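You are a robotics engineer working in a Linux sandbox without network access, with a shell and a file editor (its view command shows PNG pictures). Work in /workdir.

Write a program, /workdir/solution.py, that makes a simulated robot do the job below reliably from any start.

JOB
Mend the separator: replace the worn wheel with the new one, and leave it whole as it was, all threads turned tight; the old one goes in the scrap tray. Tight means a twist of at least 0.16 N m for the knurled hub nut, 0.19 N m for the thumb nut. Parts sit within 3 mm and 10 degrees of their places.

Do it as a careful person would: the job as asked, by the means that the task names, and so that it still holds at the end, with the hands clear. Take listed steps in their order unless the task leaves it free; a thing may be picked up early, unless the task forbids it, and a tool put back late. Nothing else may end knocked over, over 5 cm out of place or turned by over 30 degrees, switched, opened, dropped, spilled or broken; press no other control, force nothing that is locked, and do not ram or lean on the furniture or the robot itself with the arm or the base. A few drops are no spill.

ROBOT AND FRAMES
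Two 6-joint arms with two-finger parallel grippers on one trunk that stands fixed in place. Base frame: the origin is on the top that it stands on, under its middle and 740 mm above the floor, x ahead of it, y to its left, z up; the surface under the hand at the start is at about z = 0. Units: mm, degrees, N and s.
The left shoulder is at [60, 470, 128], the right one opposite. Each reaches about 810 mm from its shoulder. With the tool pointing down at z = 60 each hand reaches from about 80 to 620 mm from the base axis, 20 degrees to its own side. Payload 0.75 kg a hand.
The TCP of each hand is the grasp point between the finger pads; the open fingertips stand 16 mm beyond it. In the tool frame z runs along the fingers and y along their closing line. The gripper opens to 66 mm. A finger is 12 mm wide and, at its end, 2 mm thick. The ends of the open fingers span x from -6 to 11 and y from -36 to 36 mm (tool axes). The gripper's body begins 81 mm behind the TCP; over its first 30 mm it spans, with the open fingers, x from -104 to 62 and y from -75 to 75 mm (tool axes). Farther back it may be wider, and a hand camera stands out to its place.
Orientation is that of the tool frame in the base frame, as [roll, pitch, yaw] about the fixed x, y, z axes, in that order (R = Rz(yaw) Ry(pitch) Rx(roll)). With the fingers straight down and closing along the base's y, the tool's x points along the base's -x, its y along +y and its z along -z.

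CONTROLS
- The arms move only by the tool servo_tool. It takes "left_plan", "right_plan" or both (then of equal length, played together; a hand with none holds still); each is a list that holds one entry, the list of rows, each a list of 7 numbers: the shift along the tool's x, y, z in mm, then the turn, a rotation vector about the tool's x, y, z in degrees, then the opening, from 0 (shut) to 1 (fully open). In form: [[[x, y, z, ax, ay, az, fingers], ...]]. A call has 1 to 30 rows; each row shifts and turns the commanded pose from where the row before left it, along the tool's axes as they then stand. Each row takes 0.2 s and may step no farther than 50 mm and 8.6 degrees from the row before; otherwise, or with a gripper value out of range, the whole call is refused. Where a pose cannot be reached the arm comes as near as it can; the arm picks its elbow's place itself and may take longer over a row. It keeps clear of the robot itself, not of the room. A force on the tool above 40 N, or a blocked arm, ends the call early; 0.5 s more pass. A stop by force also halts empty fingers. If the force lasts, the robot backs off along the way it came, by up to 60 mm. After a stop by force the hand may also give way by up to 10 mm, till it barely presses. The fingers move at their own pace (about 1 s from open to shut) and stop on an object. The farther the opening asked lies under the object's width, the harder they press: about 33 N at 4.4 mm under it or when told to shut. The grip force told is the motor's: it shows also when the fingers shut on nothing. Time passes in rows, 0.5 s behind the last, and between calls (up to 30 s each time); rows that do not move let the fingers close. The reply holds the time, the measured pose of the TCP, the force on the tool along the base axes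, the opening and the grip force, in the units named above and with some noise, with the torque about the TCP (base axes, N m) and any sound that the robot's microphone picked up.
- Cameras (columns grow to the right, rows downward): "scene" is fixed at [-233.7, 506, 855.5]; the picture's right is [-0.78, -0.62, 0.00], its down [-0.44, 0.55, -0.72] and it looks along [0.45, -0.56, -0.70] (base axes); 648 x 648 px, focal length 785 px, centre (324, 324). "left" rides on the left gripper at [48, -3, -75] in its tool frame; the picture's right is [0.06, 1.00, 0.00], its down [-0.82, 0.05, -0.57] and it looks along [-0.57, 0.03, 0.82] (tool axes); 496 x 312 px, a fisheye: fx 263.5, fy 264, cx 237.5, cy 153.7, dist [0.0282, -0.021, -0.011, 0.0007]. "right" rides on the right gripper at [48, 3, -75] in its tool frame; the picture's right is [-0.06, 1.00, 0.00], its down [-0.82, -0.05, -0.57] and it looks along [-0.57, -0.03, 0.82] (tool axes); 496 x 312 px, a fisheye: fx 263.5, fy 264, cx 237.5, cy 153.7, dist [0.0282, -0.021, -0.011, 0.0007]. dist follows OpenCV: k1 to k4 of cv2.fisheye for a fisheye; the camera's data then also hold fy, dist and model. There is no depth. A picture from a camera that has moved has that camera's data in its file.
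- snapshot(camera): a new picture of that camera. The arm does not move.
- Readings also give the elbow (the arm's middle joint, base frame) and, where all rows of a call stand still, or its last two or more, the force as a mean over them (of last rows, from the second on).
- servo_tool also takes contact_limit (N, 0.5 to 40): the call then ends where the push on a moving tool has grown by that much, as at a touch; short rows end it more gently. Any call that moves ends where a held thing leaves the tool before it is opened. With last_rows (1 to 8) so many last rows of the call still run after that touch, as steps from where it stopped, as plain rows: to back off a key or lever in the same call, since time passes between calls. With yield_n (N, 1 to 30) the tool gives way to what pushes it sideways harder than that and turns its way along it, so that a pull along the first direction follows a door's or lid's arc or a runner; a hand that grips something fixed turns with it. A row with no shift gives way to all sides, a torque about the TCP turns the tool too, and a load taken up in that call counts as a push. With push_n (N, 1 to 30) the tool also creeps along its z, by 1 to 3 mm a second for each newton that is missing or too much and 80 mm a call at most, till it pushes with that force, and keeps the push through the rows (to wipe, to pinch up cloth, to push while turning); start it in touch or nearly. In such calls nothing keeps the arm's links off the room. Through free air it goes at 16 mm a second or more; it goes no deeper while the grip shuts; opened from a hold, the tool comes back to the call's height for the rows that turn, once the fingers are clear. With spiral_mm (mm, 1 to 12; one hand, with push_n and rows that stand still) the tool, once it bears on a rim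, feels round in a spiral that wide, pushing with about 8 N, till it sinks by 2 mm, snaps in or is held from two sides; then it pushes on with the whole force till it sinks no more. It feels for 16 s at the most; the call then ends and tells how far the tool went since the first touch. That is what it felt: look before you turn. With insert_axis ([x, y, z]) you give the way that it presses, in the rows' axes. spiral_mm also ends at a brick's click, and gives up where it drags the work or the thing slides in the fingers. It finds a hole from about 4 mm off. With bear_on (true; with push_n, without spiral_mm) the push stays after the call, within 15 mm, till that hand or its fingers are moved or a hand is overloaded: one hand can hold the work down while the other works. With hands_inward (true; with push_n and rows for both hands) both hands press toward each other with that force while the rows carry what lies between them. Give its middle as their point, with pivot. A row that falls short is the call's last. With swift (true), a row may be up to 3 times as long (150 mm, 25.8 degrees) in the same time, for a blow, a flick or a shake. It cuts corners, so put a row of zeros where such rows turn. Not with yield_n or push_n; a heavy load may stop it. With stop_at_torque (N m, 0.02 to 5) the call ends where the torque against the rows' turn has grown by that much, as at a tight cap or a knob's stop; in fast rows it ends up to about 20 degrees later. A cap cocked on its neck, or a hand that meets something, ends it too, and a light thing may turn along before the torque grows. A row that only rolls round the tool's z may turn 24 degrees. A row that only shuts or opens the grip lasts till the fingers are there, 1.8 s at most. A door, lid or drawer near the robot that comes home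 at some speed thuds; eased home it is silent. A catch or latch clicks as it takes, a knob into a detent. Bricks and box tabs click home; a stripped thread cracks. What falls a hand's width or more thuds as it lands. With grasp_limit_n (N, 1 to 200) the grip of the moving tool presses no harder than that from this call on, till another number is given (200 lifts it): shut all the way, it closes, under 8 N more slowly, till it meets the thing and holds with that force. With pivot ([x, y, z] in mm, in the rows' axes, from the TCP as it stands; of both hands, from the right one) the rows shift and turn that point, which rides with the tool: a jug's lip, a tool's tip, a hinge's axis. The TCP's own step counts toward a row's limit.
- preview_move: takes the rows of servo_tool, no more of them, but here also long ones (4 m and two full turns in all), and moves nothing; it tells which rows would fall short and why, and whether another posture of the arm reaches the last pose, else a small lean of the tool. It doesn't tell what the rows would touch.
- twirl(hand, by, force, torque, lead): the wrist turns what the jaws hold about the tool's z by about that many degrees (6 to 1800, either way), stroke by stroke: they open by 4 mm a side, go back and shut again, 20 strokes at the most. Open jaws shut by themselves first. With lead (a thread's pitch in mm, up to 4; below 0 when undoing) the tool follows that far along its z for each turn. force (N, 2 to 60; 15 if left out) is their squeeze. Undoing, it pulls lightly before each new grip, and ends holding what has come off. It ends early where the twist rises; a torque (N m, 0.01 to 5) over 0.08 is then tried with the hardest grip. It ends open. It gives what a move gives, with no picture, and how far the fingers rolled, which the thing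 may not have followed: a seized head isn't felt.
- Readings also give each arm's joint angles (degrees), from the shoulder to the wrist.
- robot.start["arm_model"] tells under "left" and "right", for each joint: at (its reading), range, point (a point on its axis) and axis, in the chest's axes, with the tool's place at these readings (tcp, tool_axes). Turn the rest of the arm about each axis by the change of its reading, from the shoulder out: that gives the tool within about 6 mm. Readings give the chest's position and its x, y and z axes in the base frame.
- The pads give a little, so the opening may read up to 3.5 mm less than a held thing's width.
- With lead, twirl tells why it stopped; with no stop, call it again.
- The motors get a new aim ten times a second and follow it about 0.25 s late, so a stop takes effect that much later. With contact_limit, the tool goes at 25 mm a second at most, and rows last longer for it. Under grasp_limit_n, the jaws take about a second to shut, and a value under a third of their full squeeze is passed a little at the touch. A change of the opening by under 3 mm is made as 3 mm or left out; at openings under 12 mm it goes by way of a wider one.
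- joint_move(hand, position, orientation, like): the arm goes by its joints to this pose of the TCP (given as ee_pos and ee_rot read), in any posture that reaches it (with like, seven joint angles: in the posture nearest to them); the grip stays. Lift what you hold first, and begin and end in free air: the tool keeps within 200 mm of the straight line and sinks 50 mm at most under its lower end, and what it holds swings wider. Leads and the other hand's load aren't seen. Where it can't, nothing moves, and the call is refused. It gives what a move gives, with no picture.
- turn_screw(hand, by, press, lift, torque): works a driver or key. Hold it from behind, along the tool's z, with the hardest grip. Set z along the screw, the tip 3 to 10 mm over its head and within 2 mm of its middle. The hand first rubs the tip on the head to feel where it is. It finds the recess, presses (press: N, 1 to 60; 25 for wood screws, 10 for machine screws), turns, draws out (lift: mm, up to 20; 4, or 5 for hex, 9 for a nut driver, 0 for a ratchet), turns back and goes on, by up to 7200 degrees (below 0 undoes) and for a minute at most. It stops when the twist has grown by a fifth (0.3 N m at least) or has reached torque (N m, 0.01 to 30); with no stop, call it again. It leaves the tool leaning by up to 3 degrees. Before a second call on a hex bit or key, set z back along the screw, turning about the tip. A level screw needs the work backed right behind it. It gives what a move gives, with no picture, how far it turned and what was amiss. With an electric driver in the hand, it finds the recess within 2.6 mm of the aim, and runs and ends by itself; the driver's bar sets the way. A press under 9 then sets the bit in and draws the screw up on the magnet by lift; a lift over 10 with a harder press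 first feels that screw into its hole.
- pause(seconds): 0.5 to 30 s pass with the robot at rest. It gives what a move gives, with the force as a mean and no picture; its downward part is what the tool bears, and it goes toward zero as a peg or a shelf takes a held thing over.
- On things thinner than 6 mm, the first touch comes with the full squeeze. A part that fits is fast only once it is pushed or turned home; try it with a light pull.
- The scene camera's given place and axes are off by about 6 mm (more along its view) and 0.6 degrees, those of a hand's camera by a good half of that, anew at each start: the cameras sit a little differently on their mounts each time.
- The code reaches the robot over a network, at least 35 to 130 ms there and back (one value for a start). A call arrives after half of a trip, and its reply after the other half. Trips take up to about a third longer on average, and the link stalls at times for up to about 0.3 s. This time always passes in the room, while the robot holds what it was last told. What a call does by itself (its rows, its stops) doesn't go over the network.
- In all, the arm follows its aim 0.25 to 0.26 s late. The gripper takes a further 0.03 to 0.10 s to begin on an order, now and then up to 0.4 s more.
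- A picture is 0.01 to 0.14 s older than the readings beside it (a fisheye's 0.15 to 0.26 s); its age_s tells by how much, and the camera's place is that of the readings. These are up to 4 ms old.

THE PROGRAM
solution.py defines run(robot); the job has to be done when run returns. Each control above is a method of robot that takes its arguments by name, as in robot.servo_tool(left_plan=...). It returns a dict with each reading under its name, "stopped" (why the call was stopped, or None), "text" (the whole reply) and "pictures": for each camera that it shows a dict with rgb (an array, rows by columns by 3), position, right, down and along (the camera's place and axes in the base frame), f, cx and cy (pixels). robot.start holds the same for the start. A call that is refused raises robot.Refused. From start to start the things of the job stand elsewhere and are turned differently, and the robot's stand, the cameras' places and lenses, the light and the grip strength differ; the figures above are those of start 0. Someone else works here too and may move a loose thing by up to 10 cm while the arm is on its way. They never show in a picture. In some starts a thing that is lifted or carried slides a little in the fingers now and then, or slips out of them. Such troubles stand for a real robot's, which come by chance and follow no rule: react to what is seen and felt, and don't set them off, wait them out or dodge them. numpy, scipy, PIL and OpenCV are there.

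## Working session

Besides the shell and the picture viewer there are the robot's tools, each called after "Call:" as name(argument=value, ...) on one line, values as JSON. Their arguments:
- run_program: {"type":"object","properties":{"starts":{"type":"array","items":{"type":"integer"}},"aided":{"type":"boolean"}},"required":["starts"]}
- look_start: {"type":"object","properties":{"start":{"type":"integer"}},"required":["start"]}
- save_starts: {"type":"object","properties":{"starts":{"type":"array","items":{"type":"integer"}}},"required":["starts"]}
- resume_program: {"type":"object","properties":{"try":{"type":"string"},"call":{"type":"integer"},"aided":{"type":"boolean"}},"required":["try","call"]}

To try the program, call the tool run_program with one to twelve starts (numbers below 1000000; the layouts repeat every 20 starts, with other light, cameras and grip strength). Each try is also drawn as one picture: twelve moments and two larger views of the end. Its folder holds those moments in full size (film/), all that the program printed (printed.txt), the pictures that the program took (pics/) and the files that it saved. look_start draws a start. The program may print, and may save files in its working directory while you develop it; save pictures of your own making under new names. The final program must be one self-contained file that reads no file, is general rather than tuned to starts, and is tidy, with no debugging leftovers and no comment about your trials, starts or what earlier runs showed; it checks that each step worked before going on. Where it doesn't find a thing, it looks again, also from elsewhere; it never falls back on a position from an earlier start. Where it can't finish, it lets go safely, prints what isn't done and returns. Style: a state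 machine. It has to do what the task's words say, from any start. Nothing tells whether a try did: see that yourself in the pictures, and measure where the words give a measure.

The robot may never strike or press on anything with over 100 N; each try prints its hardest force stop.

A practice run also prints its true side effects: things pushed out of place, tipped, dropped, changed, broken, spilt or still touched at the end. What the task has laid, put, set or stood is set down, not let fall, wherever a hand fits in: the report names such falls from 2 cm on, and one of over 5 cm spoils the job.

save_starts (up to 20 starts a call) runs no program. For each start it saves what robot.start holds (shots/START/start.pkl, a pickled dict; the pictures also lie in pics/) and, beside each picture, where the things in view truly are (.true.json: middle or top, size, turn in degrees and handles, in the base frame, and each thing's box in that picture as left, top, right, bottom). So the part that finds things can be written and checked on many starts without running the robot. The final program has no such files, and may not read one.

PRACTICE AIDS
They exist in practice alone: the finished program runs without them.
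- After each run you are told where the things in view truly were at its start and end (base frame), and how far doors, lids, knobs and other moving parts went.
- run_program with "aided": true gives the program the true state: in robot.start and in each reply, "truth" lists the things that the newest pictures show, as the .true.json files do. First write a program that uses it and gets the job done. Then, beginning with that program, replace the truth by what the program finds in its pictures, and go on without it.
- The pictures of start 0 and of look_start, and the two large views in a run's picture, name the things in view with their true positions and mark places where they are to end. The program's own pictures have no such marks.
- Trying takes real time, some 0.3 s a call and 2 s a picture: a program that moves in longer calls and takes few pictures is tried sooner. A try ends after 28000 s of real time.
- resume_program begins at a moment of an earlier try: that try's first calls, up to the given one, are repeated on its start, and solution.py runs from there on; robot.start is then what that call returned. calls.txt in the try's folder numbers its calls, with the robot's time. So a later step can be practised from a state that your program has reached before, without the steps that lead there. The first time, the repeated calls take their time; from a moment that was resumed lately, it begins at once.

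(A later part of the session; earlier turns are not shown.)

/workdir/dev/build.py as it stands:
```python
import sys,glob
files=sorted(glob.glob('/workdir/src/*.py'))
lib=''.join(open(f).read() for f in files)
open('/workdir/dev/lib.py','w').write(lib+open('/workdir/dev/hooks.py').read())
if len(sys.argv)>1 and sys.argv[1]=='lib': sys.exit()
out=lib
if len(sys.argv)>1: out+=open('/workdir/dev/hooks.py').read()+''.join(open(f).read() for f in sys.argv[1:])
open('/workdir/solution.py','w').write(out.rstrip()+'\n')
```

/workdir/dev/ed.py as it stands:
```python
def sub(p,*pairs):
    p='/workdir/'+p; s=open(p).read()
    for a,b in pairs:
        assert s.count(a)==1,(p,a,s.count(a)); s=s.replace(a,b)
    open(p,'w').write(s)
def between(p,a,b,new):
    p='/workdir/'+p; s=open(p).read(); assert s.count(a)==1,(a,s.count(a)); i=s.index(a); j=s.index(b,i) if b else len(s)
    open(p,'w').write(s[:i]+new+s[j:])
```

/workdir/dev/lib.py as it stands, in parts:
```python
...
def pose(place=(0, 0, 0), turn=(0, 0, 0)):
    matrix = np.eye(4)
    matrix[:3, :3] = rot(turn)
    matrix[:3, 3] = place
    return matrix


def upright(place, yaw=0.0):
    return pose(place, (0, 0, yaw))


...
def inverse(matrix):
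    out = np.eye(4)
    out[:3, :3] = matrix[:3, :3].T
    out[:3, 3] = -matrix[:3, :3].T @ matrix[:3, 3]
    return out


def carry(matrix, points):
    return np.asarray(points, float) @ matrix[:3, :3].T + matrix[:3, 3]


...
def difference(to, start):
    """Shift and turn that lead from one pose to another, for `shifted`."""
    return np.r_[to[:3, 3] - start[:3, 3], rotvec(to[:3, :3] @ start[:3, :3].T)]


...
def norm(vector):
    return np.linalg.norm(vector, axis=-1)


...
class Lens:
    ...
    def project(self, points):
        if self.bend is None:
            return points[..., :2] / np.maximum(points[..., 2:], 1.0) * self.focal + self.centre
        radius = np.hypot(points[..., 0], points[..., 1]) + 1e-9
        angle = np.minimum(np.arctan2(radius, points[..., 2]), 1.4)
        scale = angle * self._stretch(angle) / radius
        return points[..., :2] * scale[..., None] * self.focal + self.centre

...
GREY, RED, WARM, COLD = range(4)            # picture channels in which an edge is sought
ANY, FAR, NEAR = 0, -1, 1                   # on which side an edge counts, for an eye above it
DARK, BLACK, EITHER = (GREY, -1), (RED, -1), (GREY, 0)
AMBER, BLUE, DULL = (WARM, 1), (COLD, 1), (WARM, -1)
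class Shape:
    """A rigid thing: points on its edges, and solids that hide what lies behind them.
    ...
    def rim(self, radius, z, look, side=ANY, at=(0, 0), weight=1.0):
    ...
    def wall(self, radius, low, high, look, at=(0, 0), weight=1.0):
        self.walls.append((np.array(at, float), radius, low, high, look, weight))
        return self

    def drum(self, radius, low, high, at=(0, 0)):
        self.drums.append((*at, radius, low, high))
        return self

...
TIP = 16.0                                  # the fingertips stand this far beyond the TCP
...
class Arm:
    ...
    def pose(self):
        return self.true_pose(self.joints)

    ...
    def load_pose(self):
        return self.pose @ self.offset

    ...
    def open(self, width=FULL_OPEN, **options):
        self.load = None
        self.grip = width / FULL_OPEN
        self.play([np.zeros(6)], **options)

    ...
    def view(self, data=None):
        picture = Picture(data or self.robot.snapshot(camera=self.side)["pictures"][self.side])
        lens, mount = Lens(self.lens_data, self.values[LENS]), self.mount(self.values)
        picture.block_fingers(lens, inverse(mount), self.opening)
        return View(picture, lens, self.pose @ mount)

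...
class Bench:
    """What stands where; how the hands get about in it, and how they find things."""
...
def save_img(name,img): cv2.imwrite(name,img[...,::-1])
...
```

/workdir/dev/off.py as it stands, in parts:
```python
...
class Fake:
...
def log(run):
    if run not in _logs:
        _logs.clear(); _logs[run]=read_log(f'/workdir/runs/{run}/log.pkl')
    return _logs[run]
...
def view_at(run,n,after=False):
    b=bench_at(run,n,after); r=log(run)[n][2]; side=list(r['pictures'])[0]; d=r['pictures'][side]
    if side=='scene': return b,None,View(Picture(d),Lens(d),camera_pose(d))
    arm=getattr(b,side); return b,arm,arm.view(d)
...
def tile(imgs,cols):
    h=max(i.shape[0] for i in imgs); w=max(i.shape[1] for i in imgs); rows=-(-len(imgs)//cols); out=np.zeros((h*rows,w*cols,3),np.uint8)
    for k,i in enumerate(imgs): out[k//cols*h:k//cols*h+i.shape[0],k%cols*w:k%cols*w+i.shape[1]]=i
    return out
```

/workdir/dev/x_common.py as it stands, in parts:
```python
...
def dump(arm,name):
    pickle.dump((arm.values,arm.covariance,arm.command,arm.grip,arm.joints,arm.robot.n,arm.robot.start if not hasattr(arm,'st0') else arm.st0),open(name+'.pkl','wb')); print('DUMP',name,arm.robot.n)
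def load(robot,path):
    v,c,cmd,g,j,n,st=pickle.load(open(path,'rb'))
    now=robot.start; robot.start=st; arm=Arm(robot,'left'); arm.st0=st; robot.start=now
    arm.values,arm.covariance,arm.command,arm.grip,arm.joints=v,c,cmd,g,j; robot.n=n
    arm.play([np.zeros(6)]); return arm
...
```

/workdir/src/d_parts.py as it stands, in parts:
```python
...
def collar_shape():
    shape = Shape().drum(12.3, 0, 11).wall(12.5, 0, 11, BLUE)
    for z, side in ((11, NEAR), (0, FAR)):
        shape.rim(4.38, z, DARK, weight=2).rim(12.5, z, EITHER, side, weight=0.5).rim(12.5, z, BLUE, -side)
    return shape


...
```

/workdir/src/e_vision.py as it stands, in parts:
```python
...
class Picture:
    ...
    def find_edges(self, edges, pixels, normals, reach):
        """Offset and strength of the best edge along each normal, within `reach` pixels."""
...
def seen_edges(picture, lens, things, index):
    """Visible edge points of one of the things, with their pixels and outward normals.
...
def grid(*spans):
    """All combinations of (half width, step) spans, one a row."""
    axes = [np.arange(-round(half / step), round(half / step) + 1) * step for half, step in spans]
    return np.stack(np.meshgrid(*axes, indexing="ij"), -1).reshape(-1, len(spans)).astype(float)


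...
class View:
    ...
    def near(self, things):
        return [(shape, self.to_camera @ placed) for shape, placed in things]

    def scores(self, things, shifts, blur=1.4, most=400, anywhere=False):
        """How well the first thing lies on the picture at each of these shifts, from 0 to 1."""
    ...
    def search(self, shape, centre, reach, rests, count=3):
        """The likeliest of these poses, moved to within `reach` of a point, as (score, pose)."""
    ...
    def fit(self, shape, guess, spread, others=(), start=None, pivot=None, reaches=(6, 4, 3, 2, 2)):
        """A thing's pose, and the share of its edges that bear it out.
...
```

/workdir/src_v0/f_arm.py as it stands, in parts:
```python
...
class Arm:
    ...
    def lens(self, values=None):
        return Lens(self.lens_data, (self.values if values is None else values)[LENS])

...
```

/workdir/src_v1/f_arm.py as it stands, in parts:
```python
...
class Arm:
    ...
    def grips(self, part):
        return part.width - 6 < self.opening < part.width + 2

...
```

View /workdir/runs/012_start5/film.png

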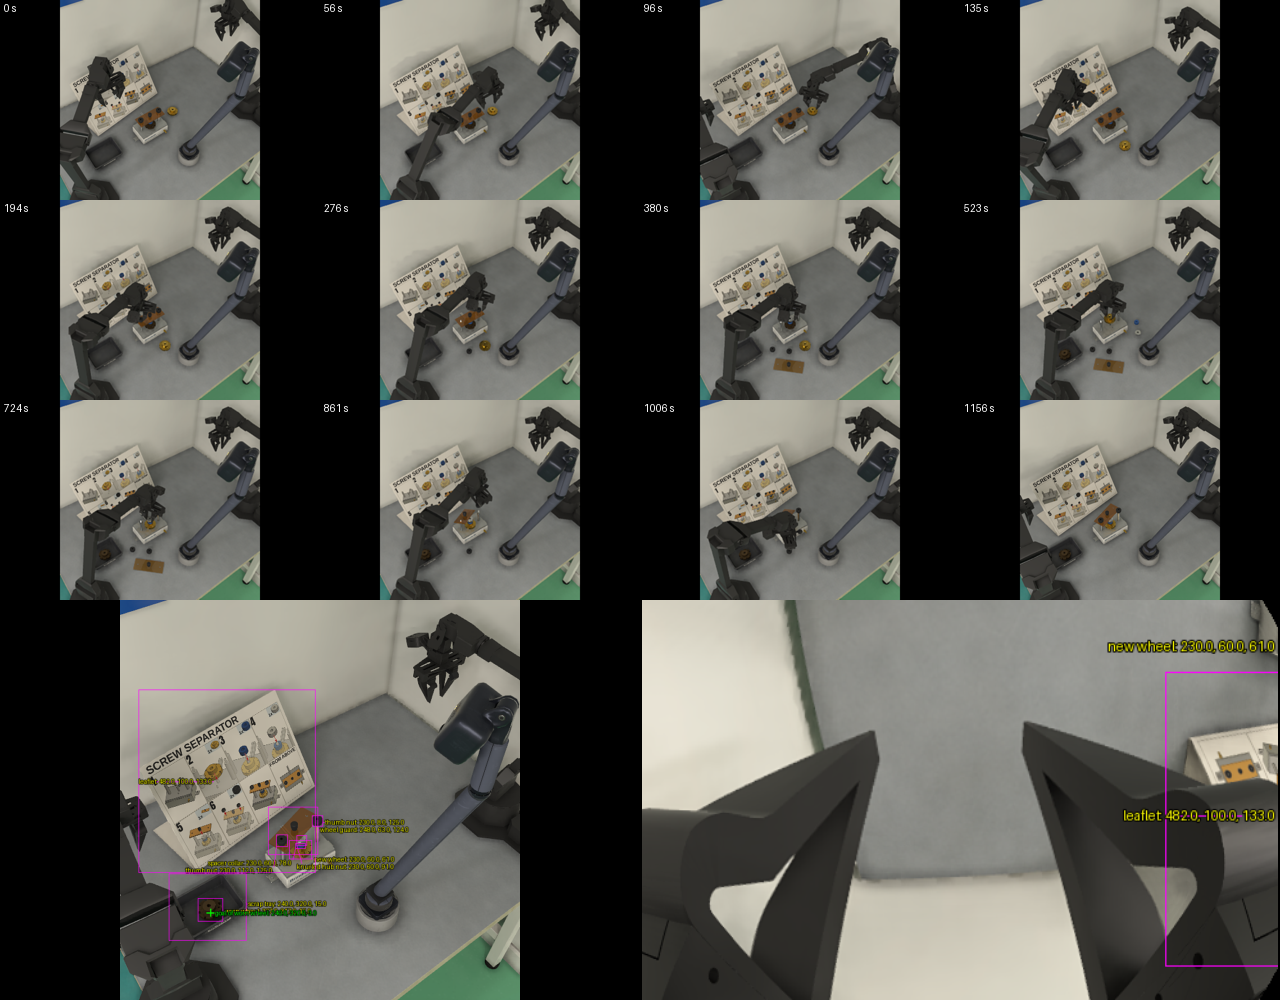

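```bash
cd /workdir; cat > /tmp/s1.py <<'EOF'
import re,glob,sys
run=sys.argv[1]; want=sys.argv[2]
for f in sorted(glob.glob(f'/workdir/runs/{run}_start*/printed.txt')+glob.glob(f'/workdir/runs/{run}_start*/trace.txt')):
    t=open(f).read(); s=f.split('/')[-2][9:]
    for blk in re.split(r'(?m)^(?===)',t):
        if blk.startswith('== put_on') and want in blk.split('\n')[0]:
            o=[]
            for l in blk.split('\n')[1:]:
                l=l.strip()
                if l.startswith('settle'): o.append('e'+l.split('err ')[1])
                elif l.startswith('push'):
                    m=re.search(r'push (\d+) (\{.*?\}).*F (\S+) Mz (\S+) load \[.*,(\S+)\]( STOP)?',l); o.append(('SP' if 'spiral' in m[2] else 'P')+f' z{m[5]} F{m[3]}'+('!' if m[6] else ''))
                elif 'first touch' in l: o.append(l.split('touch: ')[1].replace(' ',''))
                elif l.startswith(('roll','lower')): o.append(re.sub(r'tcp.*Mz','Mz',l)[:70])
                elif l and not l.startswith(('grip','[')): o.append(l[:60])
            print(s,' '.join(o))
EOF
for p in wheel\] collar hub guard right; do echo "## $p"; python3 /tmp/s1.py 012 "$p"; done
```

```text
## wheel]
0 e[-0.3,-0.2,0.3,-0.1,0.7,-0.1] P z92.3 F[0.4,0.1,-1.9] [-0.4,0.7,-0.7] SP z48.1 F[-0.2,3.9,7.5]
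1 e[0.2,0.3,-0.9,-0.,0.3,0.4] P z90.1 F[0.8,-1.4,-1.3] [-1.1,0.3,0.3] SP z48.8 F[0.3,1.4,5.]
11 e[0.3,-0.2,-0.2,0.5,0.1,-0.1] P z94.4 F[1.1,-0.2,-1.6] SP z49.2 F[-1.2,0.9,-0.6]!
15 e[-0.,0.3,-0.8,0.3,0.,0.1] P z92.9 F[0.,-1.4,-1.9] SP z48.6 F[0.5,-0.4,2.9]!
16 e[-0.,-0.1,0.7,0.3,0.1,-0.1] P z93. F[0.3,-0.9,-0.8] [-0.8,0.8,-0.1] SP z49.1 F[7.3,-3.8,3.5]
18 e[-0.7,1.,-0.4,0.3,0.5,-0.2] P z91.4 F[2.,-2.4,-0.8] [-0.8,-0.6,-0.1] SP z49. F[3.5,4.,3.4]
2 put_on: the new wheel has slipped out of the fingers
2 e[-1.4,0.6,-0.3,0.3,1.2,0.1] P z91.6 F[1.9,-1.,0.3] [-0.9,1.0,-0.1] SP z49.4 F[2.4,0.5,3.7]
3 e[0.1,-0.3,-0.7,-0.1,0.3,-0.1] P z90.9 F[0.,-0.9,-1.3] [-1.3,1.5,0.0] SP z49. F[7.3,-4.7,1.2]
5 e[-0.2,-0.2,0.3,-0.2,-0.1,0.3] P z95.3 F[-0.3,-1.1,-1.1] SP z56.8 F[0.1,0.2,5.1]! roll 6 [257] Mz -0.01 load [230.3,55.3,56.9] STOP P z56.9 F[-1.3,3.1,6.8] roll -12 [259] Mz 0.11 load [230.7,54.2,50.1] STOP P z50.1 F[-2.2,4.,7.7]
6 e[-2.1,1.1,-1.5,0.9,1.3,0.] P z94.1 F[0.3,-0.5,-2.] [0.4,0.2,0.0] SP z49.4 F[-11.5,13.6,8.1]
## collar
0 e[0.,-0.2,-1.1,0.4,0.1,-0.2] P z93.6 F[-0.6,1.3,2.5] SP z73.4 F[0.9,0.8,3.1]!
1 e[-0.4,-0.,-1.5,0.7,0.1,-0.4] P z93.8 F[0.3,-0.7,0.5] [3.0,2.4,-0.1] SP z92.6 F[-0.5,-1.3,4.6] put_on: the spacer collar stops above its seat
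1 e[-0.1,-0.4,-0.8,0.4,0.4,-0.5] P z94.4 F[0.1,0.3,0.6] SP z71.7 F[0.5,0.1,3.]!
11 e[0.2,0.1,0.6,-0.,0.7,0.] P z95.8 F[-0.7,0.4,1.3] SP z73.4 F[0.1,-0.4,4.6]!
15 e[-0.2,-0.1,-1.6,-0.7,0.3,0.6] P z91.6 F[0.3,1.1,5.5] SP z72.3 F[1.2,0.1,3.5]!
16 e[-0.3,0.2,-1.3,0.,0.5,0.1] P z93.7 F[-0.8,-0.8,1.1] SP z72.5 F[-0.2,1.,-0.1]!
18 e[0.,-0.,-0.5,-0.1,0.2,0.1] P z96. F[-1.,-0.6,0.6] SP z73. F[0.2,-1.6,3.5]!
2 the spacer collar sits badly in the fingers
2 the spacer collar sits badly in the fingers
2 e[-0.3,0.,-1.,-0.2,0.4,0.3] P z89.8 F[0.5,0.6,0.2] SP z73. F[-0.1,1.1,1.3]!
3 e[1.3,-0.6,-0.3,0.2,-0.3,0.2] P z95. F[0.8,0.,0.6] SP z71.5 F[-0.2,-0.5,3.2]!
5 e[-0.4,-0.,-0.7,-0.7,0.6,-0.2] P z90.7 F[0.1,-0.9,0.3] [0.2,-1.0,-0.9] SP z72.8 F[-4.8,11.1,11.1]
6 e[0.2,0.2,1.2,0.8,0.3,0.5] P z96.3 F[-0.1,0.9,1.1] SP z72.3 F[-0.1,-0.2,2.7]!
## hub
0 e[-0.1,-0.2,0.4,0.4,0.4,-0.2] [-2.1,2.9,-2.8] SP z89.8 F[3.2,-5.8,7.2]
1 e[-1.,1.,-0.5,0.7,1.1,0.] [-0.3,0.4,-3.1] SP z89.3 F[-0.7,-0.1,9.3]
11 e[-0.1,-0.3,-0.5,-0.1,0.6,0.] [-1.4,1.3,-3.4] SP z89.7 F[-1.5,1.7,10.3]
15 e[-0.,0.,0.1,0.6,0.7,0.1] [-0.8,0.9,-3.3] SP z89.7 F[2.9,-3.2,9.]
16 e[0.,-0.4,0.4,0.4,-0.3,0.2] [-2.6,3.7,-2.6] SP z89.7 F[1.4,-2.,5.5]
18 e[0.2,-0.1,-0.8,-0.1,0.3,-0.3] SP z89.4 F[0.4,-0.6,-1.9]!
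2 e[-0.3,0.1,-0.3,0.5,0.5,0.1] [0.1,-0.3,-0.6] SP z89.8 F[-2.4,0.6,9.4]
3 e[-0.1,-0.4,-0.3,0.7,0.9,-0.1] SP z91.7 F[-0.1,-1.,0.8]!
5 e[0.,-0.,0.3,0.4,0.3,-0.2] SP z90.2 F[0.4,0.,-1.9]!
6 e[-0.7,0.3,-0.7,0.3,0.7,0.1] [-0.2,-0.2,-0.3] SP z90.9 F[5.1,-11.2,7.6]
## guard
0 e[0.1,0.2,-0.3,0.,0.3,0.4] P z128.1 F[0.,-1.,0.2] SP z111.8 F[0.8,-1.1,2.6]!
1 e[-0.7,-0.2,-0.6,-0.1,0.7,-0.1] P z127.7 F[1.6,-1.6,1.5] SP z111.9 F[-1.1,-0.6,2.]!
11 e[0.1,-0.3,0.,0.6,0.7,-0.1] P z124.2 F[2.,-3.1,0.2] [-2.2,0.9,-1.1] SP z111.5 F[9.5,-6.2,7.1]
15 e[0.1,-0.6,0.7,-0.,0.6,-0.2] P z126.5 F[1.,-1.2,0.3] [-1.0,-1.0,-1.7] SP z110.7 F[2.8,5.9,8.6]
16 e[-0.3,0.3,0.3,0.9,0.4,0.] P z129.5 F[0.4,-0.8,0.7] SP z111.1 F[0.1,-0.3,-0.8]!
18 e[0.2,0.8,0.1,0.5,0.2,0.2] P z125.3 F[1.8,-2.7,0.] [-1.0,1.9,-1.6] SP z111. F[0.2,0.4,9.8]
2 e[-1.,0.2,-0.3,0.2,-0.6,0.1] P z128.5 F[1.6,-3.5,0.8] SP z112.2 F[0.7,-1.7,4.6]!
3 e[-0.4,-0.4,-0.4,0.3,-0.3,0.1] P z125.9 F[2.,-1.5,1.9] [-1.6,1.3,-1.5] SP z110.9 F[2.3,-0.6,12.2]
5 e[0.4,0.,0.3,-0.2,0.7,-0.1] P z126.9 F[1.1,-1.7,-0.6] [-0.5,1.1,-1.4] SP z111. F[5.4,-5.4,8.5]
6 e[-0.1,-0.2,-2.5,0.1,0.8,-0.1] P z122.8 F[0.9,-1.4,0.1] [0.4,1.6,-1.3] SP z111.7 F[-6.1,-7.5,9.7]
## right
0 e[-0.4,0.2,1.3,0.5,0.7,-0.1] [-1.8,3.1,-4.6] SP z123. F[0.3,-3.6,7.]
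1 e[-0.2,-0.4,0.4,0.3,0.4,-0.1] [0.0,0.2,-0.8] SP z122.9 F[-0.7,0.9,7.4]
11 e[-1.,-0.3,-1.6,0.2,0.4,-0.] [0.0,0.2,-0.7] SP z122.9 F[-1.3,-0.9,13.3]
15 e[0.2,-0.5,0.4,0.,0.1,0.2] [-1.7,3.5,-4.2] SP z123.9 F[-0.5,2.2,9.6]
16 e[0.,-2.3,2.6,0.3,0.8,-0.1] SP z122.6 F[1.1,-0.4,3.9]!
18 e[0.5,-0.3,0.2,0.3,-0.2,-0.2] [0.1,0.0,-0.7] SP z122.4 F[-3.7,1.4,6.8]
2 e[0.7,0.8,-2.1,0.4,0.4,-0.] [0.0,0.3,-0.7] SP z122.7 F[-1.,-0.4,9.7]
3 e[1.4,-1.3,-0.7,-0.1,0.5,-0.1] SP z123. F[0.7,-0.6,-0.1]!
5 e[0.2,0.7,-0.8,1.,-0.7,0.3] [0.1,0.4,-0.7] SP z122.7 F[-1.4,-13.,7.2]
6 e[0.1,-0.1,-0.2,-0.2,0.,0.] [0.0,0.3,-0.7] SP z122.8 F[0.7,-2.4,12.5]
```

```bash
cd /workdir; show(){ awk -v a="$2" -v n="$3" 'index($0,a){f=1} f{print; k++} k>=n{exit}' runs/012_start$1/printed.txt | cut -c1-250 | sed 's/np.float64//g'; }; show 2 "== put_on [new wheel" 44; echo; show 1 "== put_on [spacer" 14; echo; grep -h "seated.*None" runs/012_start*/printed.txt | cut -c1-200
```

```text
== put_on [new wheel] call 228 t 460 cpu 45
   [229 servo_tool] stopped in row 8 (left hand): the held thing left the tool; the commanded pose is now the measured one
put_on: the new wheel has slipped out of the fingers
== recover [new wheel] call 230 t 464 cpu 45
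== find [new wheel] call 232 t 467 cpu 45
   likely [234] new wheel -> [((1.32), '[166.,18.4,-1.4,30.7,0.]'), ((1.22), '[164.3,18.7,18.5,0.,174.5]'), ((0.95), '[156.,104.1,28.4,179.4,94.]')] T[168.,22.]z0y-56t0 
   likely [236] new wheel -> [((1.52), '[166.8,18.5,-2.2,29.6,0.]'), ((1.3), '[167.5,18.6,15.2,0.2,165.6]'), ((0.78), '[162.8,18.8,27.3,-39.3,152.3]')] T[168.,22.]z0y-56t0 
== fetch [new wheel] call 236 t 488 cpu 64
   sight [238] left new wheel -> [166.1,18.7,-1.7,32.9,0.] T[168.,22.]z0y-56t0 sup 0.75 d[0.8,0.1,0.3,-0.5,-0.7,0.] | sup 0.69 d[-0.1,0.1,0.2,-0.,-0.,0.7] | col[75.7,107.5]
   lower [240] tcp [167.9,18.4,27.] w 50 op 41.9 F [-0.4,0.9,5.4] Mz -0.06 err [-0.3,0.9,-0.3,0.2,0.2,0.3]
   settle [241] err [0.2,0.5,-0.3,0.1,0.1,0.2]
   shut [242] tcp [168.6,17.4,26.9] w 50 op 28.5 F [-2.3,4.2,4.3] Mz 0.05 sq 32.7
== put_on [new wheel] call 243 t 501 cpu 65
   grip [245] True off [3.2,0.1,28.4] at [329.3,57.5,109.3,0.8,1.1] T[331.,63.]z110y-89t1 sup 0.69 d[-0.1,0.4,0.2,-1.2,-0.9,0.9] | sup 0.72 d[-0.1,0.4,0.3,-1.,-0.7,0.9]
   settle [251] err [-1.4,0.6,-0.3,0.3,1.2,0.1]
   push 6 {} [252] tcp [329.3,52.1,119.9] w -4 op 28.5 F [1.9,-1.,0.3] Mz 0.00 load [326.9,55.6,91.6]
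   [253 servo_tool] the left tool went since the first touch: [-0.9, 1.0, -0.1]
   push 8 {'spiral_mm': 3.5} [253] tcp [329.4,53.2,77.8] w -7 op 27.5 F [2.4,0.5,3.7] Mz -0.35 load [327.8,56.2,49.4]
== check_seated [new wheel] call 255 t 535 cpu 65
   seated new wheel -> -0.9869131899592816 T[330.,60.]z50y-88t0 sup 0.82 d[-0.2,-0.2,-1.,-0.1,-0.2,0.]
== fetch [spacer collar] call 256 t 535 cpu 66
   sight [258] left spacer collar -> [228.9,215.1,-1.3,0.,0.] T[228.,219.]z0y-91t0 sup 0.93 d[0.4,0.1,-0.5,-0.2,-0.5,-0.] | col[91.4,-61.6]
   lower [260] tcp [231.8,215.8,17.4] w 56 op 37.4 F [0.5,0.4,0.7] Mz 0.03 err [0.4,0.7,-0.3,-0.1,-0.1,-0.1]
   settle [265] err [1.7,-1.5,0.1,-0.4,-0.1,0.5]
   shut [266] tcp [231.9,212.6,18.] w 56 op 23.7 F [-0.8,0.6,-0.3] Mz 0.00 sq 32.9
== put_on [spacer collar] call 267 t 551 cpu 67
   grip [269] True off [4.2,0.1,18.] at [328.6,56.7,109.2,-0.6,4.6] T[331.,62.]z108y-92t0 sup 0.66 d[-1.3,0.1,1.3,0.2,-4.8,0.]
the spacer collar sits badly in the fingers
== park [spacer collar] call 269 t 555 cpu 67
   spot [208.5,35.,0.,-135.,0.] rest [208.5,35.,0.,-135.,0.]
   grip [272] True off [3.6,0.1,18.7] at [209.2,36.2,20.8,-134.6,0.4] T[211.,39.]z19y134t5 sup 0.70 d[-0.5,-0.5,-1.2,-1.4,-0.6,0.4] | sup 0.62 d[-0.4,-0.3,-0.8,-0.5,-0.1,0.5]
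   lower [273] tcp [205.9,30.3,19.2] w -63 op 23.7 F [-1.,-0.9,2.6] Mz -0.02 load [209.5,34.1,1.] STOP err [1.3,-0.5,8.9,-0.,-0.4,-0.1]
   sight [276] left spacer collar -> [209.5,34.,-0.3,-135.,0.] T[211.,38.]z0y134t0 sup 0.77 d[0.,-0.1,-0.3,-0.4,0.1,-0.] | col[97.9,-62.4]
== fetch [spacer collar] call 276 t 571 cpu 69
   sight [278] left spacer collar -> [209.2,33.8,-0.9,-135.,0.] T[211.,38.]z0y134t0 sup 0.87 d[-0.3,-0.2,-0.5,-0.5,0.2,-0.] | col[97.9,-61.2]
   lower [280] tcp [206.3,31.9,16.9] w -64 op 36.8 F [0.,0.8,6.] Mz 0.02 err [-1.1,-0.2,-1.2,0.,-0.1,-0.6]
   settle [285] err [-0.2,-0.8,0.3,0.4,-0.3,-0.2]
   shut [286] tcp [207.4,31.7,18.4] w -64 op 23.7 F [1.,2.,-1.1] Mz 0.03 sq 32.8
== put_on [spacer collar] call 287 t 585 cpu 70
   grip [290] True off [3.5,0.,17.6] at [325.7,55.6,112.4,-0.8,4.4] T[328.,61.]z111y-91t1 sup 0.81 d[-1.,0.1,1.7,-0.6,-4.8,-0.1]
the spacer collar sits badly in the fingers
== park [spacer collar] call 290 t 594 cpu 70
   spot [208.5,35.,0.,-89.8,0.] rest [208.5,35.,0.,-89.8,0.]
   grip [292] True off [2.9,0.1,18.2] at [210.8,34.7,22.2,-89.9,0.7] T[213.,38.]z21y154t5 sup 0.78 d[0.,-0.6,-0.7,-2.2,0.1,-0.1] | sup 0.75 d[0.,-0.5,-0.6,-0.5,0.1,-0.2]

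== put_on [spacer collar] call 266 t 542 cpu 53
   grip [268] True off [2.8,-0.,18.7] at [323.9,55.6,110.9,-1.,3.2] T[330.,58.]z111y-91t0 sup 0.67 d[-0.4,-0.,0.2,-0.5,-3.2,-0.]
   settle [270] err [-0.4,-0.,-1.5,0.7,0.1,-0.4]
   push 6 {} [271] tcp [329.6,55.1,112.4] w 57 op 23.9 F [0.3,-0.7,0.5] Mz -0.03 load [325.8,55.3,93.8]
   [272 servo_tool] the left tool went since the first touch: [3.0, 2.4, -0.1]
   push 8 {'spiral_mm': 3.5} [272] tcp [333.3,56.8,111.2] w 56 op 23.9 F [-0.5,-1.3,4.6] Mz -0.02 load [329.7,56.8,92.6]
put_on: the spacer collar stops above its seat
== recover [spacer collar] call 272 t 567 cpu 54
== park [spacer collar] call 273 t 571 cpu 54
   spot [224.1,97.9,0.,-135.4,0.] rest [224.1,97.9,0.,-135.4,0.]
   grip [276] True off [2.3,-0.1,19.3] at [225.1,95.7,23.1,-135.4,1.2] T[231.,98.]z23y134t4 sup 0.75 d[-0.4,-0.4,-0.6,-2.4,1.6,0.1] | sup 0.61 d[-0.3,-0.2,-0.6,-0.4,0.1,0.3]
   lower [277] tcp [222.1,95.5,19.3] w -68 op 23.9 F [-1.2,0.6,-0.9] Mz 0.01 load [224.7,98.,0.1] STOP err [0.9,0.2,7.9,0.1,-0.2,0.3]
   sight [280] left spacer collar -> [225.,99.,-0.3,-135.4,0.] T[231.,101.]z0y135t0 sup 0.85 d[0.3,-0.1,-0.3,-0.4,0.1,0.] | col[94.3,-62.3]
== fetch [spacer collar] call 280 t 587 cpu 56

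   seated wheel guard -> None T[339.,70.]z109y-78t25 sup 0.03 d[0.,-0.1,0.3,0.2,-0.2,-0.2]
   seated wheel guard -> None T[358.,68.]z70y-60t23 sup 0.08 d[-0.,0.1,0.6,-0.3,-0.,-1.3] | sup 0.11 d[-0.,0.1,-2.3,-0.2,0.4,-2.] | sup 0.06 d[-0.1,0.,-1.4,0.1,0.5,0.2]
```

```bash
cd /workdir; cat > /tmp/t6.py <<'EOF'
from off import *
import re
imgs=[]
for s in (2,1,0,3,11,16):
    run=f'012_start{s}'; t=open(f'runs/{run}/printed.txt').read()
    n=int(re.search(r'== put_on \[spacer.*\n   grip \[(\d+)\]',t)[1])
    im=cv2.imread(f'runs/{run}/seen/{n:03}_grip.jpg')[...,::-1]
    b,arm,v=view_at(run,n)
    c=v.lens.project(carry(v.to_camera,arm.load_pose[:3,3]+(0,0,6))).astype(int)
    raw=(255*np.clip(v.picture.rgb/230,0,1)**.8).astype(np.uint8)[c[1]-45:c[1]+45,c[0]-50:c[0]+50]
    imgs.append(np.vstack([cv2.resize(raw,None,fx=3.2,fy=3.2,interpolation=cv2.INTER_CUBIC),cv2.resize(im[2*c[1]-90:2*c[1]+90,2*c[0]-100:2*c[0]+100],None,fx=1.6,fy=1.6,interpolation=cv2.INTER_CUBIC)]))
save_img('/tmp/a.png',tile(imgs[:4],4))
EOF
dev/py /tmp/t6.py; grep -h -A1 "== put_on \[spacer" runs/012_start*/printed.txt | grep grip | cut -c1-210
```

```text
   grip [233] True off [4.,0.,17.9] at [279.8,61.4,109.8,0.3,4.1] T[280.,60.]z109y-90t1 sup 0.81 d[-0.9,0.1,1.,-1.4,-4.1,-0.3]
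   grip [268] True off [2.8,-0.,18.7] at [323.9,55.6,110.9,-1.,3.2] T[330.,58.]z111y-91t0 sup 0.67 d[-0.4,-0.,0.2,-0.5,-3.2,-0.]
   grip [289] True off [2.3,0.2,17.2] at [323.5,59.,108.4,-0.2,0.7] T[330.,61.]z109y-90t1 sup 0.73 d[-0.2,0.1,0.3,-0.8,0.2,-0.] | sup 0.78 d[-0.1,0.1,0.1,-0.2,0.,-0.1]
   grip [278] True off [3.6,0.,16.8] at [335.6,66.7,109.5,1.,2.9] T[329.,62.]z109y-90t1 sup 0.59 d[-0.3,0.,1.2,-0.5,-3.4,-0.1]
   grip [248] True off [4.2,0.2,18.8] at [242.8,71.4,111.4,1.6,0.8] T[234.,60.]z111y-90t0 sup 0.74 d[-0.2,0.1,0.4,-0.8,0.3,-0.1] | sup 0.75 d[-0.1,0.2,0.2,-0.2,0.,-0.1]
   grip [254] True off [2.1,0.1,17.] at [233.9,60.3,108.6,-0.3,0.4] T[229.,60.]z108y-90t3 sup 0.64 d[0.1,0.,1.3,-0.2,-2.9,-0.] | sup 0.62 d[0.2,0.,0.7,0.,-0.2,-0.]
   grip [254] True off [2.2,0.2,17.1] at [334.8,56.5,112.8,-0.7,3.7] T[330.,60.]z112y-70t1 sup 0.77 d[0.,0.3,1.7,-1.8,2.5,-0.]
   grip [269] True off [4.2,0.1,18.] at [328.6,56.7,109.2,-0.6,4.6] T[331.,62.]z108y-92t0 sup 0.66 d[-1.3,0.1,1.3,0.2,-4.8,0.]
   grip [290] True off [3.5,0.,17.6] at [325.7,55.6,112.4,-0.8,4.4] T[328.,61.]z111y-91t1 sup 0.81 d[-1.,0.1,1.7,-0.6,-4.8,-0.1]
   grip [307] True off [3.2,0.2,19.9] at [327.3,56.3,110.5,-1.1,0.6] T[330.,61.]z109y-113t1 sup 0.63 d[0.2,0.,-1.4,-1.3,-1.8,-0.1] | sup 0.67 d[-0.2,0.2,-0.8,-0.4,-0.2,-0.2]
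   grip [253] True off [2.9,0.2,17.7] at [331.2,55.2,112.2,-0.7,0.9] T[331.,60.]z112y-90t1 sup 0.72 d[-0.1,0.1,0.8,-1.3,0.6,-0.1] | sup 0.70 d[0.2,0.2,0.3,-0.3,0.1,-0.1]
   grip [276] True off [1.8,0.1,16.8] at [231.4,54.3,113.9,-0.6,5.1] T[232.,59.]z113y-90t1 sup 0.81 d[0.2,0.1,0.2,-0.,-5.,0.1]
   grip [254] True off [2.6,0.1,17.3] at [341.5,66.8,109.3,0.9,0.] T[330.,60.]z109y-90t1 sup 0.68 d[0.,0.,0.6,-1.,-0.9,-0.] | sup 0.69 d[0.1,0.1,0.4,-0.2,-0.1,-0.]
```

View /tmp/a.png

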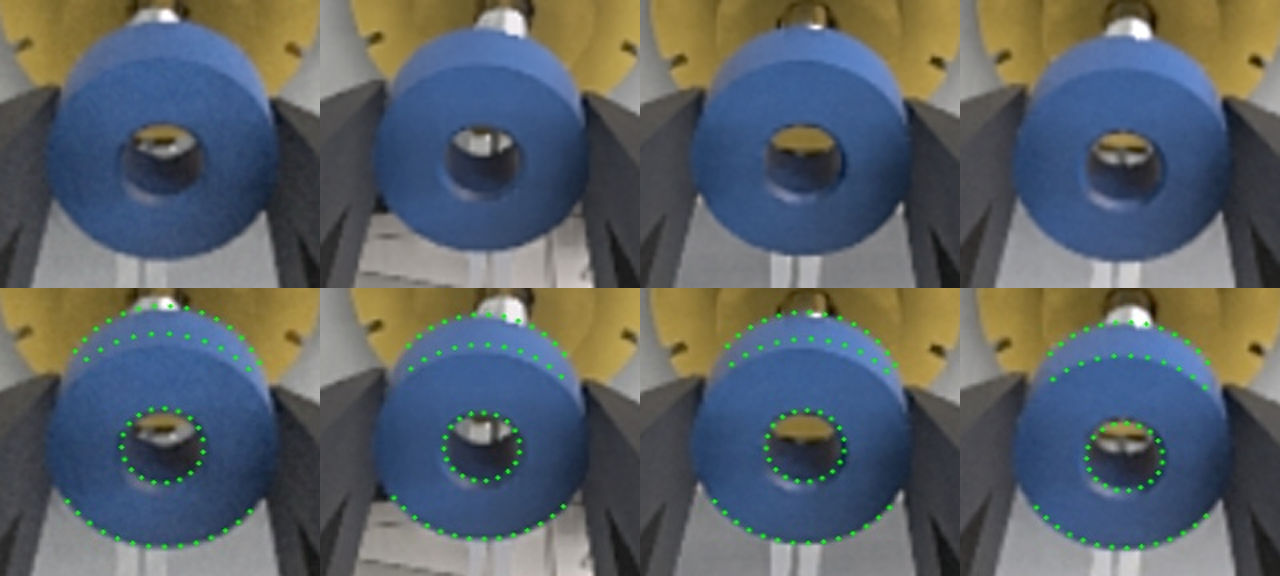

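```bash
cd /workdir; cat > /tmp/collect.py <<'EOF'
# collect in-hand views of run 012 into a pickle
from off import *
import re,sys
out=[]
for f in sorted(glob.glob('runs/012_start*/printed.txt')):
    run=f.split('/')[1]; t=open(f).read()
    for m in re.finditer(r'   grip \[(\d+)\] (\w+) off .*',t):
        n=int(m[1]); b,arm,v=view_at(run,n)
        if arm.load is None: continue
        tr=re.findall(r'T\[(\S+),(\S+)\]z(\S+?)y(\S+?)t(\d+)',m[0]); c=arm.load_pose[:2,3]
        tr=min(([float(x) for x in q] for q in tr),key=lambda q:norm(q[:2]-c),default=None)
        d=log(run)[n][2]['pictures'][arm.side]
        out.append(dict(run=run,n=n,name=arm.load.name,data=d,values=arm.values,joints=arm.joints,opening=arm.opening,offset=arm.offset,side=arm.side,truth=tr,site=b.site))
pickle.dump(out,open('/tmp/grips.pkl','wb')); print(len(out))
EOF
dev/py /tmp/collect.py
cat > /tmp/t7.py <<'EOF'
from off import *
G=[g for g in pickle.load(open('/tmp/grips.pkl','rb')) if g['name']=='spacer collar']
def setup(g):
    b=Bench(Fake(pickle.load(open(f"runs/{g['run']}/start.pkl",'rb')))); arm=getattr(b,g['side'])
    arm.values,arm.joints,arm.opening,arm.offset=g['values'],g['joints'],g['opening'],g['offset']
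    return arm.view(g['data']),arm.pose,arm.load_pose
S=[setup(g) for g in G]
def make(bore,bw,br,near,R=12.5,H=11):
    shape = Shape().drum(12.3, 0, H).wall(R, 0, H, BLUE)
    for z, side in ((H, NEAR), (0, FAR)):
        shape.rim(br, z, bore, weight=bw).rim(R, z, EITHER, side, weight=near).rim(R, z, BLUE, -side)
    return shape
for tag,shape in dict(old=make(DARK,2,4.38,.5),nobore=make(DARK,.001,4.38,1),cold=make((COLD,-1),1,4.38,1),cold42=make((COLD,-1),1,4.1,1),R123=make((COLD,-1),.001,4.2,1,12.3),R121=make((COLD,-1),.001,4.2,1,12.1),H105=make((COLD,-1),.001,4.2,1,12.3,10.5)).items():
    rows=[]
    for g,(v,tool,guess) in zip(G,S):
        pinch=tool@pose((0,0,TIP-3)); shifts = grid((4.8, 0.6), (1.2, 0.6), (9, 1.5))
        start=shifts[(v.scores([(shape, guess)], shifts @ tool[:3, :3].T) - 0.004 * norm(shifts)).argmax()]
        P,s=v.fit(shape,guess,(3,1,4,1.5,4,3),(),start,pinch); Q,s2=v.fit(shape,guess,(2,1,.6,.7,.7,3),(),start*(1,1,0),pinch)
        d=difference(inverse(tool)@P,inverse(tool)@guess); e=difference(inverse(tool)@Q,inverse(tool)@guess)
        rows.append(np.r_[s,d[[0,2,3,4]],s2,e[[0,2,4]]])
    rows=np.array(rows); print(tag,len(rows),'mean',rows.mean(0),'sd',rows.std(0))
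EOF
dev/py /tmp/t7.py
```

```text
134
old 26 mean [ 0.71  0.08 -0.31  0.38 -2.76  0.67  0.08  0.08 -0.19] sd [0.07 0.63 0.79 0.72 3.   0.07 0.53 0.4  0.15]
nobore 26 mean [ 0.94  0.19 -0.13 -0.02  0.57  0.91  0.06 -0.01  0.04] sd [0.06 0.56 0.8  0.21 1.43 0.1  0.54 0.42 0.25]
cold 26 mean [ 0.82  0.14 -0.07 -0.12  0.11  0.8   0.08 -0.01 -0.04] sd [0.05 0.56 0.79 0.32 1.45 0.06 0.54 0.43 0.3 ]
cold42 26 mean [ 0.74  0.16 -0.13 -0.1   0.03  0.73  0.09 -0.03 -0.07] sd [0.04 0.58 0.78 0.32 1.38 0.04 0.53 0.44 0.28]
R123 26 mean [ 0.95  0.79 -1.26 -0.03  0.33  0.9   0.42 -0.68 -0.14] sd [0.05 0.56 0.77 0.22 1.42 0.1  0.55 0.34 0.23]
R121 26 mean [ 0.95  1.4  -2.4  -0.04  0.1   0.76  0.7  -0.9  -0.08] sd [0.05 0.55 0.76 0.22 1.41 0.14 0.56 0.24 0.32]
H105 26 mean [ 0.95  1.11 -2.14 -0.01  0.92  0.83  0.4  -0.98 -0.09] sd [0.05 0.55 0.78 0.22 1.43 0.13 0.57 0.22 0.19]
```

```bash
cd /workdir; cat > /tmp/t8.py <<'EOF'
from off import *
GG=pickle.load(open('/tmp/grips.pkl','rb'))
def setup(g):
    b=Bench(Fake(pickle.load(open(f"runs/{g['run']}/start.pkl",'rb')))); arm=getattr(b,g['side'])
    arm.values,arm.joints,arm.opening,arm.offset=g['values'],g['joints'],g['opening'],g['offset']
    return arm.view(g['data']),arm.pose,arm.load_pose,{p.name:p for p in b.parts}[g['name']]
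def make(bw,br):
    shape = Shape().drum(12.3, 0, 11).wall(12.5, 0, 11, BLUE)
    for z, side in ((11, NEAR), (0, FAR)):
        shape.rim(br, z, (COLD,-1), weight=bw).rim(12.5, z, EITHER, side).rim(12.5, z, BLUE, -side)
    return shape
for name,shp in [('collar',make(.7,4.6)),('collar',make(.7,4.9)),('hub',None),('thumb',None),('guard',None),('worn',None),('new',None)]:
    rows=[]
    for g in GG:
        if name not in g['name']: continue
        v,tool,guess,part=setup(g); shape=shp or part.shape
        pinch=tool@pose((0,0,TIP-3)); shifts = grid((4.8, 0.6), (1.2, 0.6), (9, 1.5))
        start=shifts[(v.scores([(shape, guess)], shifts @ tool[:3, :3].T) - 0.004 * norm(shifts)).argmax()]
        P,s=v.fit(shape,guess,(3,1,4,1.5,4,3),(),start,pinch); Q,s2=v.fit(shape,guess,(2,1,.6,.7,.7,3),(),start*(1,1,0),pinch)
        d=difference(inverse(tool)@P,inverse(tool)@guess); e=difference(inverse(tool)@Q,inverse(tool)@guess)
        rows.append(np.r_[s,d[[0,2,3,4]],s2,e[[0,2,4]]])
        if s-s2>.12 or abs(d[4])>3.5 or abs(d[2])>2.5: print('   ',g['run'],g['n'],rows[-1],g['truth'])
    rows=np.array(rows); print(name,len(rows),'mean',rows.mean(0),'sd',rows.std(0))
EOF
dev/py /tmp/t8.py
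```

```text
    012_start16 254 [ 0.87  0.13 -1.16 -0.53  2.3   0.74 -0.64 -0.27  0.55] [229.0, 60.0, 108.0, -90.0, 3.0]
    012_start2 272 [ 0.83 -0.78  1.37  0.48  3.31  0.69 -0.73  0.86  0.25] [211.0, 39.0, 19.0, 134.0, 5.0]
    012_start2 292 [ 0.93 -0.59  1.13 -0.49  4.06  0.66 -0.63  0.71  0.36] [213.0, 38.0, 21.0, 154.0, 5.0]
collar 26 mean [ 0.87  0.14 -0.08 -0.09  0.38  0.85  0.05  0.01 -0.  ] sd [0.05 0.56 0.79 0.27 1.44 0.07 0.54 0.42 0.3 ]
    012_start16 254 [ 0.8   0.18 -1.25 -0.44  2.47  0.66 -0.69 -0.25  0.68] [229.0, 60.0, 108.0, -90.0, 3.0]
    012_start2 272 [ 0.82 -0.72  1.3   0.49  3.8   0.53 -0.71  0.84  0.19] [211.0, 39.0, 19.0, 134.0, 5.0]
    012_start2 292 [ 0.89 -0.56  1.08 -0.31  4.3   0.6  -0.62  0.7   0.3 ] [213.0, 38.0, 21.0, 154.0, 5.0]
collar 26 mean [ 0.81  0.2  -0.15 -0.02  0.72  0.78  0.04 -0.01  0.1 ] sd [0.05 0.56 0.79 0.23 1.38 0.09 0.54 0.41 0.25]
    012_start6 192 [ 0.8   2.37 -3.07 -0.5   1.5   0.82  0.67 -0.89 -0.55] [150.0, 158.0, 26.0, -48.0, 3.0]
hub 21 mean [ 0.84  0.47 -1.04 -0.14  0.12  0.84  0.05 -0.42 -0.23] sd [0.05 0.87 0.96 0.28 1.43 0.06 0.49 0.37 0.3 ]
    012_start1 142 [ 0.98  0.77 -2.79 -0.37  0.03  0.88 -0.17 -1.29 -0.13] [288.0, 198.0, 25.0, 46.0, 2.0]
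    012_start11 145 [0.98 1.13 3.61 0.37 5.06 0.74 1.56 0.47 0.1 ] [250.0, 201.0, 18.0, 179.0, 3.0]
    012_start18 368 [ 0.97  0.25  3.42 -0.37 -0.19  0.79  1.69  0.99  0.27] [333.0, 6.0, 142.0, 121.0, 1.0]
    012_start3 121 [1.   1.41 1.16 0.57 4.29 0.79 1.05 0.22 0.72] [229.0, 156.0, 19.0, 136.0, 3.0]
thumb 39 mean [ 0.93  0.58 -0.56  0.01  1.08  0.89  0.2  -0.27  0.25] sd [0.1  0.5  1.2  0.48 1.31 0.1  0.54 0.42 0.29]
guard 20 mean [ 0.91  0.09 -0.51  0.05 -0.11  0.89  0.07 -0.44 -0.07] sd [0.04 0.47 0.36 0.28 0.62 0.04 0.46 0.31 0.33]
    012_start1 235 [ 0.76  0.49  6.98  0.86 -1.99  0.22  1.63  0.25 -0.3 ] [339.0, 318.0, 32.0, -22.0, 2.0]
worn 10 mean [ 0.71  0.03 -0.2   0.18 -1.46  0.63  0.17 -0.52 -0.69] sd [0.04 0.72 2.4  0.41 0.51 0.15 0.83 0.31 0.26]
new 18 mean [ 0.65 -0.16 -0.02 -0.01 -0.74  0.65 -0.12 -0.06 -0.53] sd [0.07 0.51 0.43 0.51 0.66 0.07 0.52 0.35 0.47]
```

```bash
cd /workdir; cat > /tmp/e3.py <<'EOF'
from ed import *
sub('src/d_parts.py',('''        shape.rim(4.38, z, DARK, weight=2).rim(12.5, z, EITHER, side, weight=0.5).rim(12.5, z, BLUE, -side)''',
'''        shape.rim(4.6, z, (COLD, -1), weight=0.7).rim(12.5, z, EITHER, side).rim(12.5, z, BLUE, -side)'''))
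EOF
dev/py /tmp/e3.py; python3 dev/build.py lib
cat > /tmp/collect2.py <<'EOF'
# collect on-table sights of run 012
from off import *
import re,sys
out=[]
for f in sorted(glob.glob('runs/012_start*/printed.txt')):
    run=f.split('/')[1]; t=open(f).read()
    for m in re.finditer(r'   sight \[(\d+)\] (\w+) (.*?) -> \[(.*?)\]',t):
        n=int(m[1]); b,arm,v=view_at(run,n); x=np.array(m[4].split(','),float)
        d=log(run)[n][2]['pictures'][arm.side]
        out.append(dict(run=run,n=n,name=m[3],data=d,values=arm.values,joints=arm.joints,opening=arm.opening,side=arm.side,pose=upright(x[:3],x[3]),site=b.site))
pickle.dump(out,open('/tmp/sights.pkl','wb')); print(len(out))
EOF
dev/py /tmp/collect2.py
cat > /tmp/t9.py <<'EOF'
from off import *
from collections import defaultdict
def setup(g):
    b=Bench(Fake(pickle.load(open(f"runs/{g['run']}/start.pkl",'rb')))); arm=getattr(b,g['side'])
    arm.values,arm.joints,arm.opening,arm.offset=g['values'],g['joints'],g['opening'],g.get('offset')
    return arm.view(g['data']),g['pose'] if 'pose' in g else arm.load_pose,{p.name:p for p in (*b.parts,b.tray)}[g['name']]
for file in ('grips','sights'):
  GG=pickle.load(open(f'/tmp/{file}.pkl','rb'))
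  for name in ('worn','new','hub'):
    st=defaultdict(list); sups=[]
    for g in GG:
        if name not in g['name']: continue
        v,guess,part=setup(g); shape=part.shape
        P,s=v.fit(shape,guess,(2,2,2,1,1,3))
        if s<.5: continue
        sups.append(s)
        e,px,nr=seen_edges(v.picture,v.lens,v.near([(shape,P)]),0); off,strength=v.picture.find_edges(e,px,nr,3)
        mm=1/np.maximum(np.abs(((v.lens.project(carry(v.to_camera@P,e[:,:3]+e[:,6:9]))-px)*nr).sum(1)),.5)
        for row,o,sg,k in zip(e,off,strength,mm):
            r=norm(row[:2]); key=('wall' if abs(row[5])>.9 else 'slot' if (row[9],row[10])==DULL else 'pin' if 18<r<25.1 else round(float(r),1),int(row[2]) if abs(row[5])<.9 else 0,int(row[9]),int(row[10]),int(row[11]))
            st[key].append((sg>3 and abs(o)<1,o*k if sg>3 else np.nan,row[12]))
    print(file,name,len(sups),'sup',np.percentile(sups,[0,25,50]))
    for k,vv in st.items():
        vv=np.array(vv); print('    ',k,f'share {vv[:,2].sum()/len(sups):.0f} hit {vv[:,0].mean():.2f} weak {np.isnan(vv[:,1]).mean():.2f} med {np.nanmedian(vv[:,1]):.2f}')
EOF
dev/py /tmp/t9.py
```

```text
190
grips worn 10 sup [0.6  0.67 0.71]
     (4.5, 22, 0, -1, 0) share 28 hit 0.74 weak 0.00 med -0.14
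     (15.2, 22, 0, 0, 0) share 14 hit 0.41 weak 0.29 med -0.28
     (15.1, 22, 0, 0, 0) share 4 hit 0.71 weak 0.14 med -0.14
     (27.8, 10, 2, 1, -1) share 26 hit 0.83 weak 0.12 med 0.05
     (27.4, 0, 2, 1, 1) share 18 hit 0.80 weak 0.11 med 0.07
     (27.8, 10, 0, 0, 1) share 9 hit 0.63 weak 0.29 med -0.06
     (27.8, 0, 0, 0, -1) share 2 hit 0.35 weak 0.60 med 0.10
     ('wall', 0, 2, 1, 0) share 2 hit 0.88 weak 0.00 med -0.13
grips new 18 sup [0.52 0.6  0.65]
     (4.5, 22, 0, -1, 0) share 28 hit 0.70 weak 0.03 med 0.06
     (15.2, 22, 0, 0, 0) share 14 hit 0.21 weak 0.21 med 0.43
     (15.1, 22, 0, 0, 0) share 5 hit 0.31 weak 0.16 med -0.04
     (28.3, 10, 2, 1, -1) share 29 hit 0.93 weak 0.02 med 0.00
     (27.9, 0, 2, 1, 1) share 15 hit 0.55 weak 0.01 med -0.04
     (28.3, 10, 0, 0, 1) share 7 hit 0.85 weak 0.01 med -0.04
     (28.3, 0, 0, 0, -1) share 3 hit 0.45 weak 0.02 med 0.49
     ('pin', 10, 0, -1, 0) share 10 hit 0.52 weak 0.21 med -0.06
     ('slot', 10, 2, -1, 0) share 15 hit 0.53 weak 0.20 med 0.12
     ('wall', 0, 2, 1, 0) share 1 hit 0.90 weak 0.00 med -0.24
grips hub 21 sup [0.68 0.83 0.83]
     (4.2, 16, 0, -1, 0) share 45 hit 0.93 weak 0.01 med 0.09
     (14.2, 16, 0, 0, 1) share 11 hit 0.97 weak 0.00 med -0.01
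     (14.1, 16, 0, 0, 1) share 2 hit 0.96 weak 0.00 med -0.01
     (14.4, 16, 0, 0, -1) share 9 hit 0.79 weak 0.07 med -0.21
     (14.4, 0, 0, 0, 1) share 8 hit 0.19 weak 0.44 med -0.53
sights worn 17 sup [0.81 0.86 0.88]
     (4.5, 22, 0, -1, 0) share 28 hit 0.95 weak 0.00 med -0.13
     (15.2, 22, 0, 0, 0) share 22 hit 0.92 weak 0.01 med -0.23
     (15.1, 22, 0, 0, 0) share 8 hit 0.96 weak 0.00 med -0.15
     (27.8, 10, 2, 1, -1) share 43 hit 0.81 weak 0.09 med 0.10
     (27.4, 0, 2, 1, 1) share 21 hit 0.86 weak 0.09 med 0.04
     (27.8, 10, 0, 0, 1) share 10 hit 0.84 weak 0.07 med -0.11
     (27.8, 0, 0, 0, -1) share 3 hit 0.79 weak 0.16 med 0.19
     ('wall', 0, 2, 1, 0) share 3 hit 0.82 weak 0.00 med 0.10
sights new 27 sup [0.66 0.75 0.78]
     (4.5, 22, 0, -1, 0) share 28 hit 0.84 weak 0.00 med -0.15
     (15.2, 22, 0, 0, 0) share 22 hit 0.72 weak 0.24 med 0.03
     (15.1, 22, 0, 0, 0) share 8 hit 0.82 weak 0.15 med 0.01
     (28.3, 10, 2, 1, -1) share 50 hit 0.93 weak 0.00 med 0.04
     (27.9, 0, 2, 1, 1) share 14 hit 0.50 weak 0.01 med -0.56
     (28.3, 10, 0, 0, 1) share 7 hit 0.88 weak 0.02 med 0.02
     (28.3, 0, 0, 0, -1) share 4 hit 0.54 weak 0.06 med 0.51
     ('pin', 10, 0, -1, 0) share 13 hit 0.90 weak 0.01 med -0.10
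     ('slot', 10, 2, -1, 0) share 22 hit 0.49 weak 0.03 med 0.14
     ('wall', 0, 2, 1, 0) share 1 hit 0.94 weak 0.00 med -0.09
sights hub 22 sup [0.74 0.81 0.86]
     (4.2, 16, 0, -1, 0) share 45 hit 1.00 weak 0.00 med 0.02
     (14.2, 16, 0, 0, 1) share 16 hit 0.70 weak 0.06 med 0.04
     (14.1, 16, 0, 0, 1) share 4 hit 0.73 weak 0.12 med 0.03
     (14.4, 16, 0, 0, -1) share 15 hit 0.82 weak 0.09 med -0.08
     (14.2, 0, 0, 0, -1) share 3 hit 0.34 weak 0.05 med 0.83
     (14.4, 0, 0, 0, 1) share 10 hit 0.62 weak 0.02 med -0.37
     ('wall', 0, 0, 0, 0) share 6 hit 0.59 weak 0.06 med 0.23
     (14.1, 0, 0, 0, -1) share 0 hit 0.36 weak 0.09 med -0.15
```

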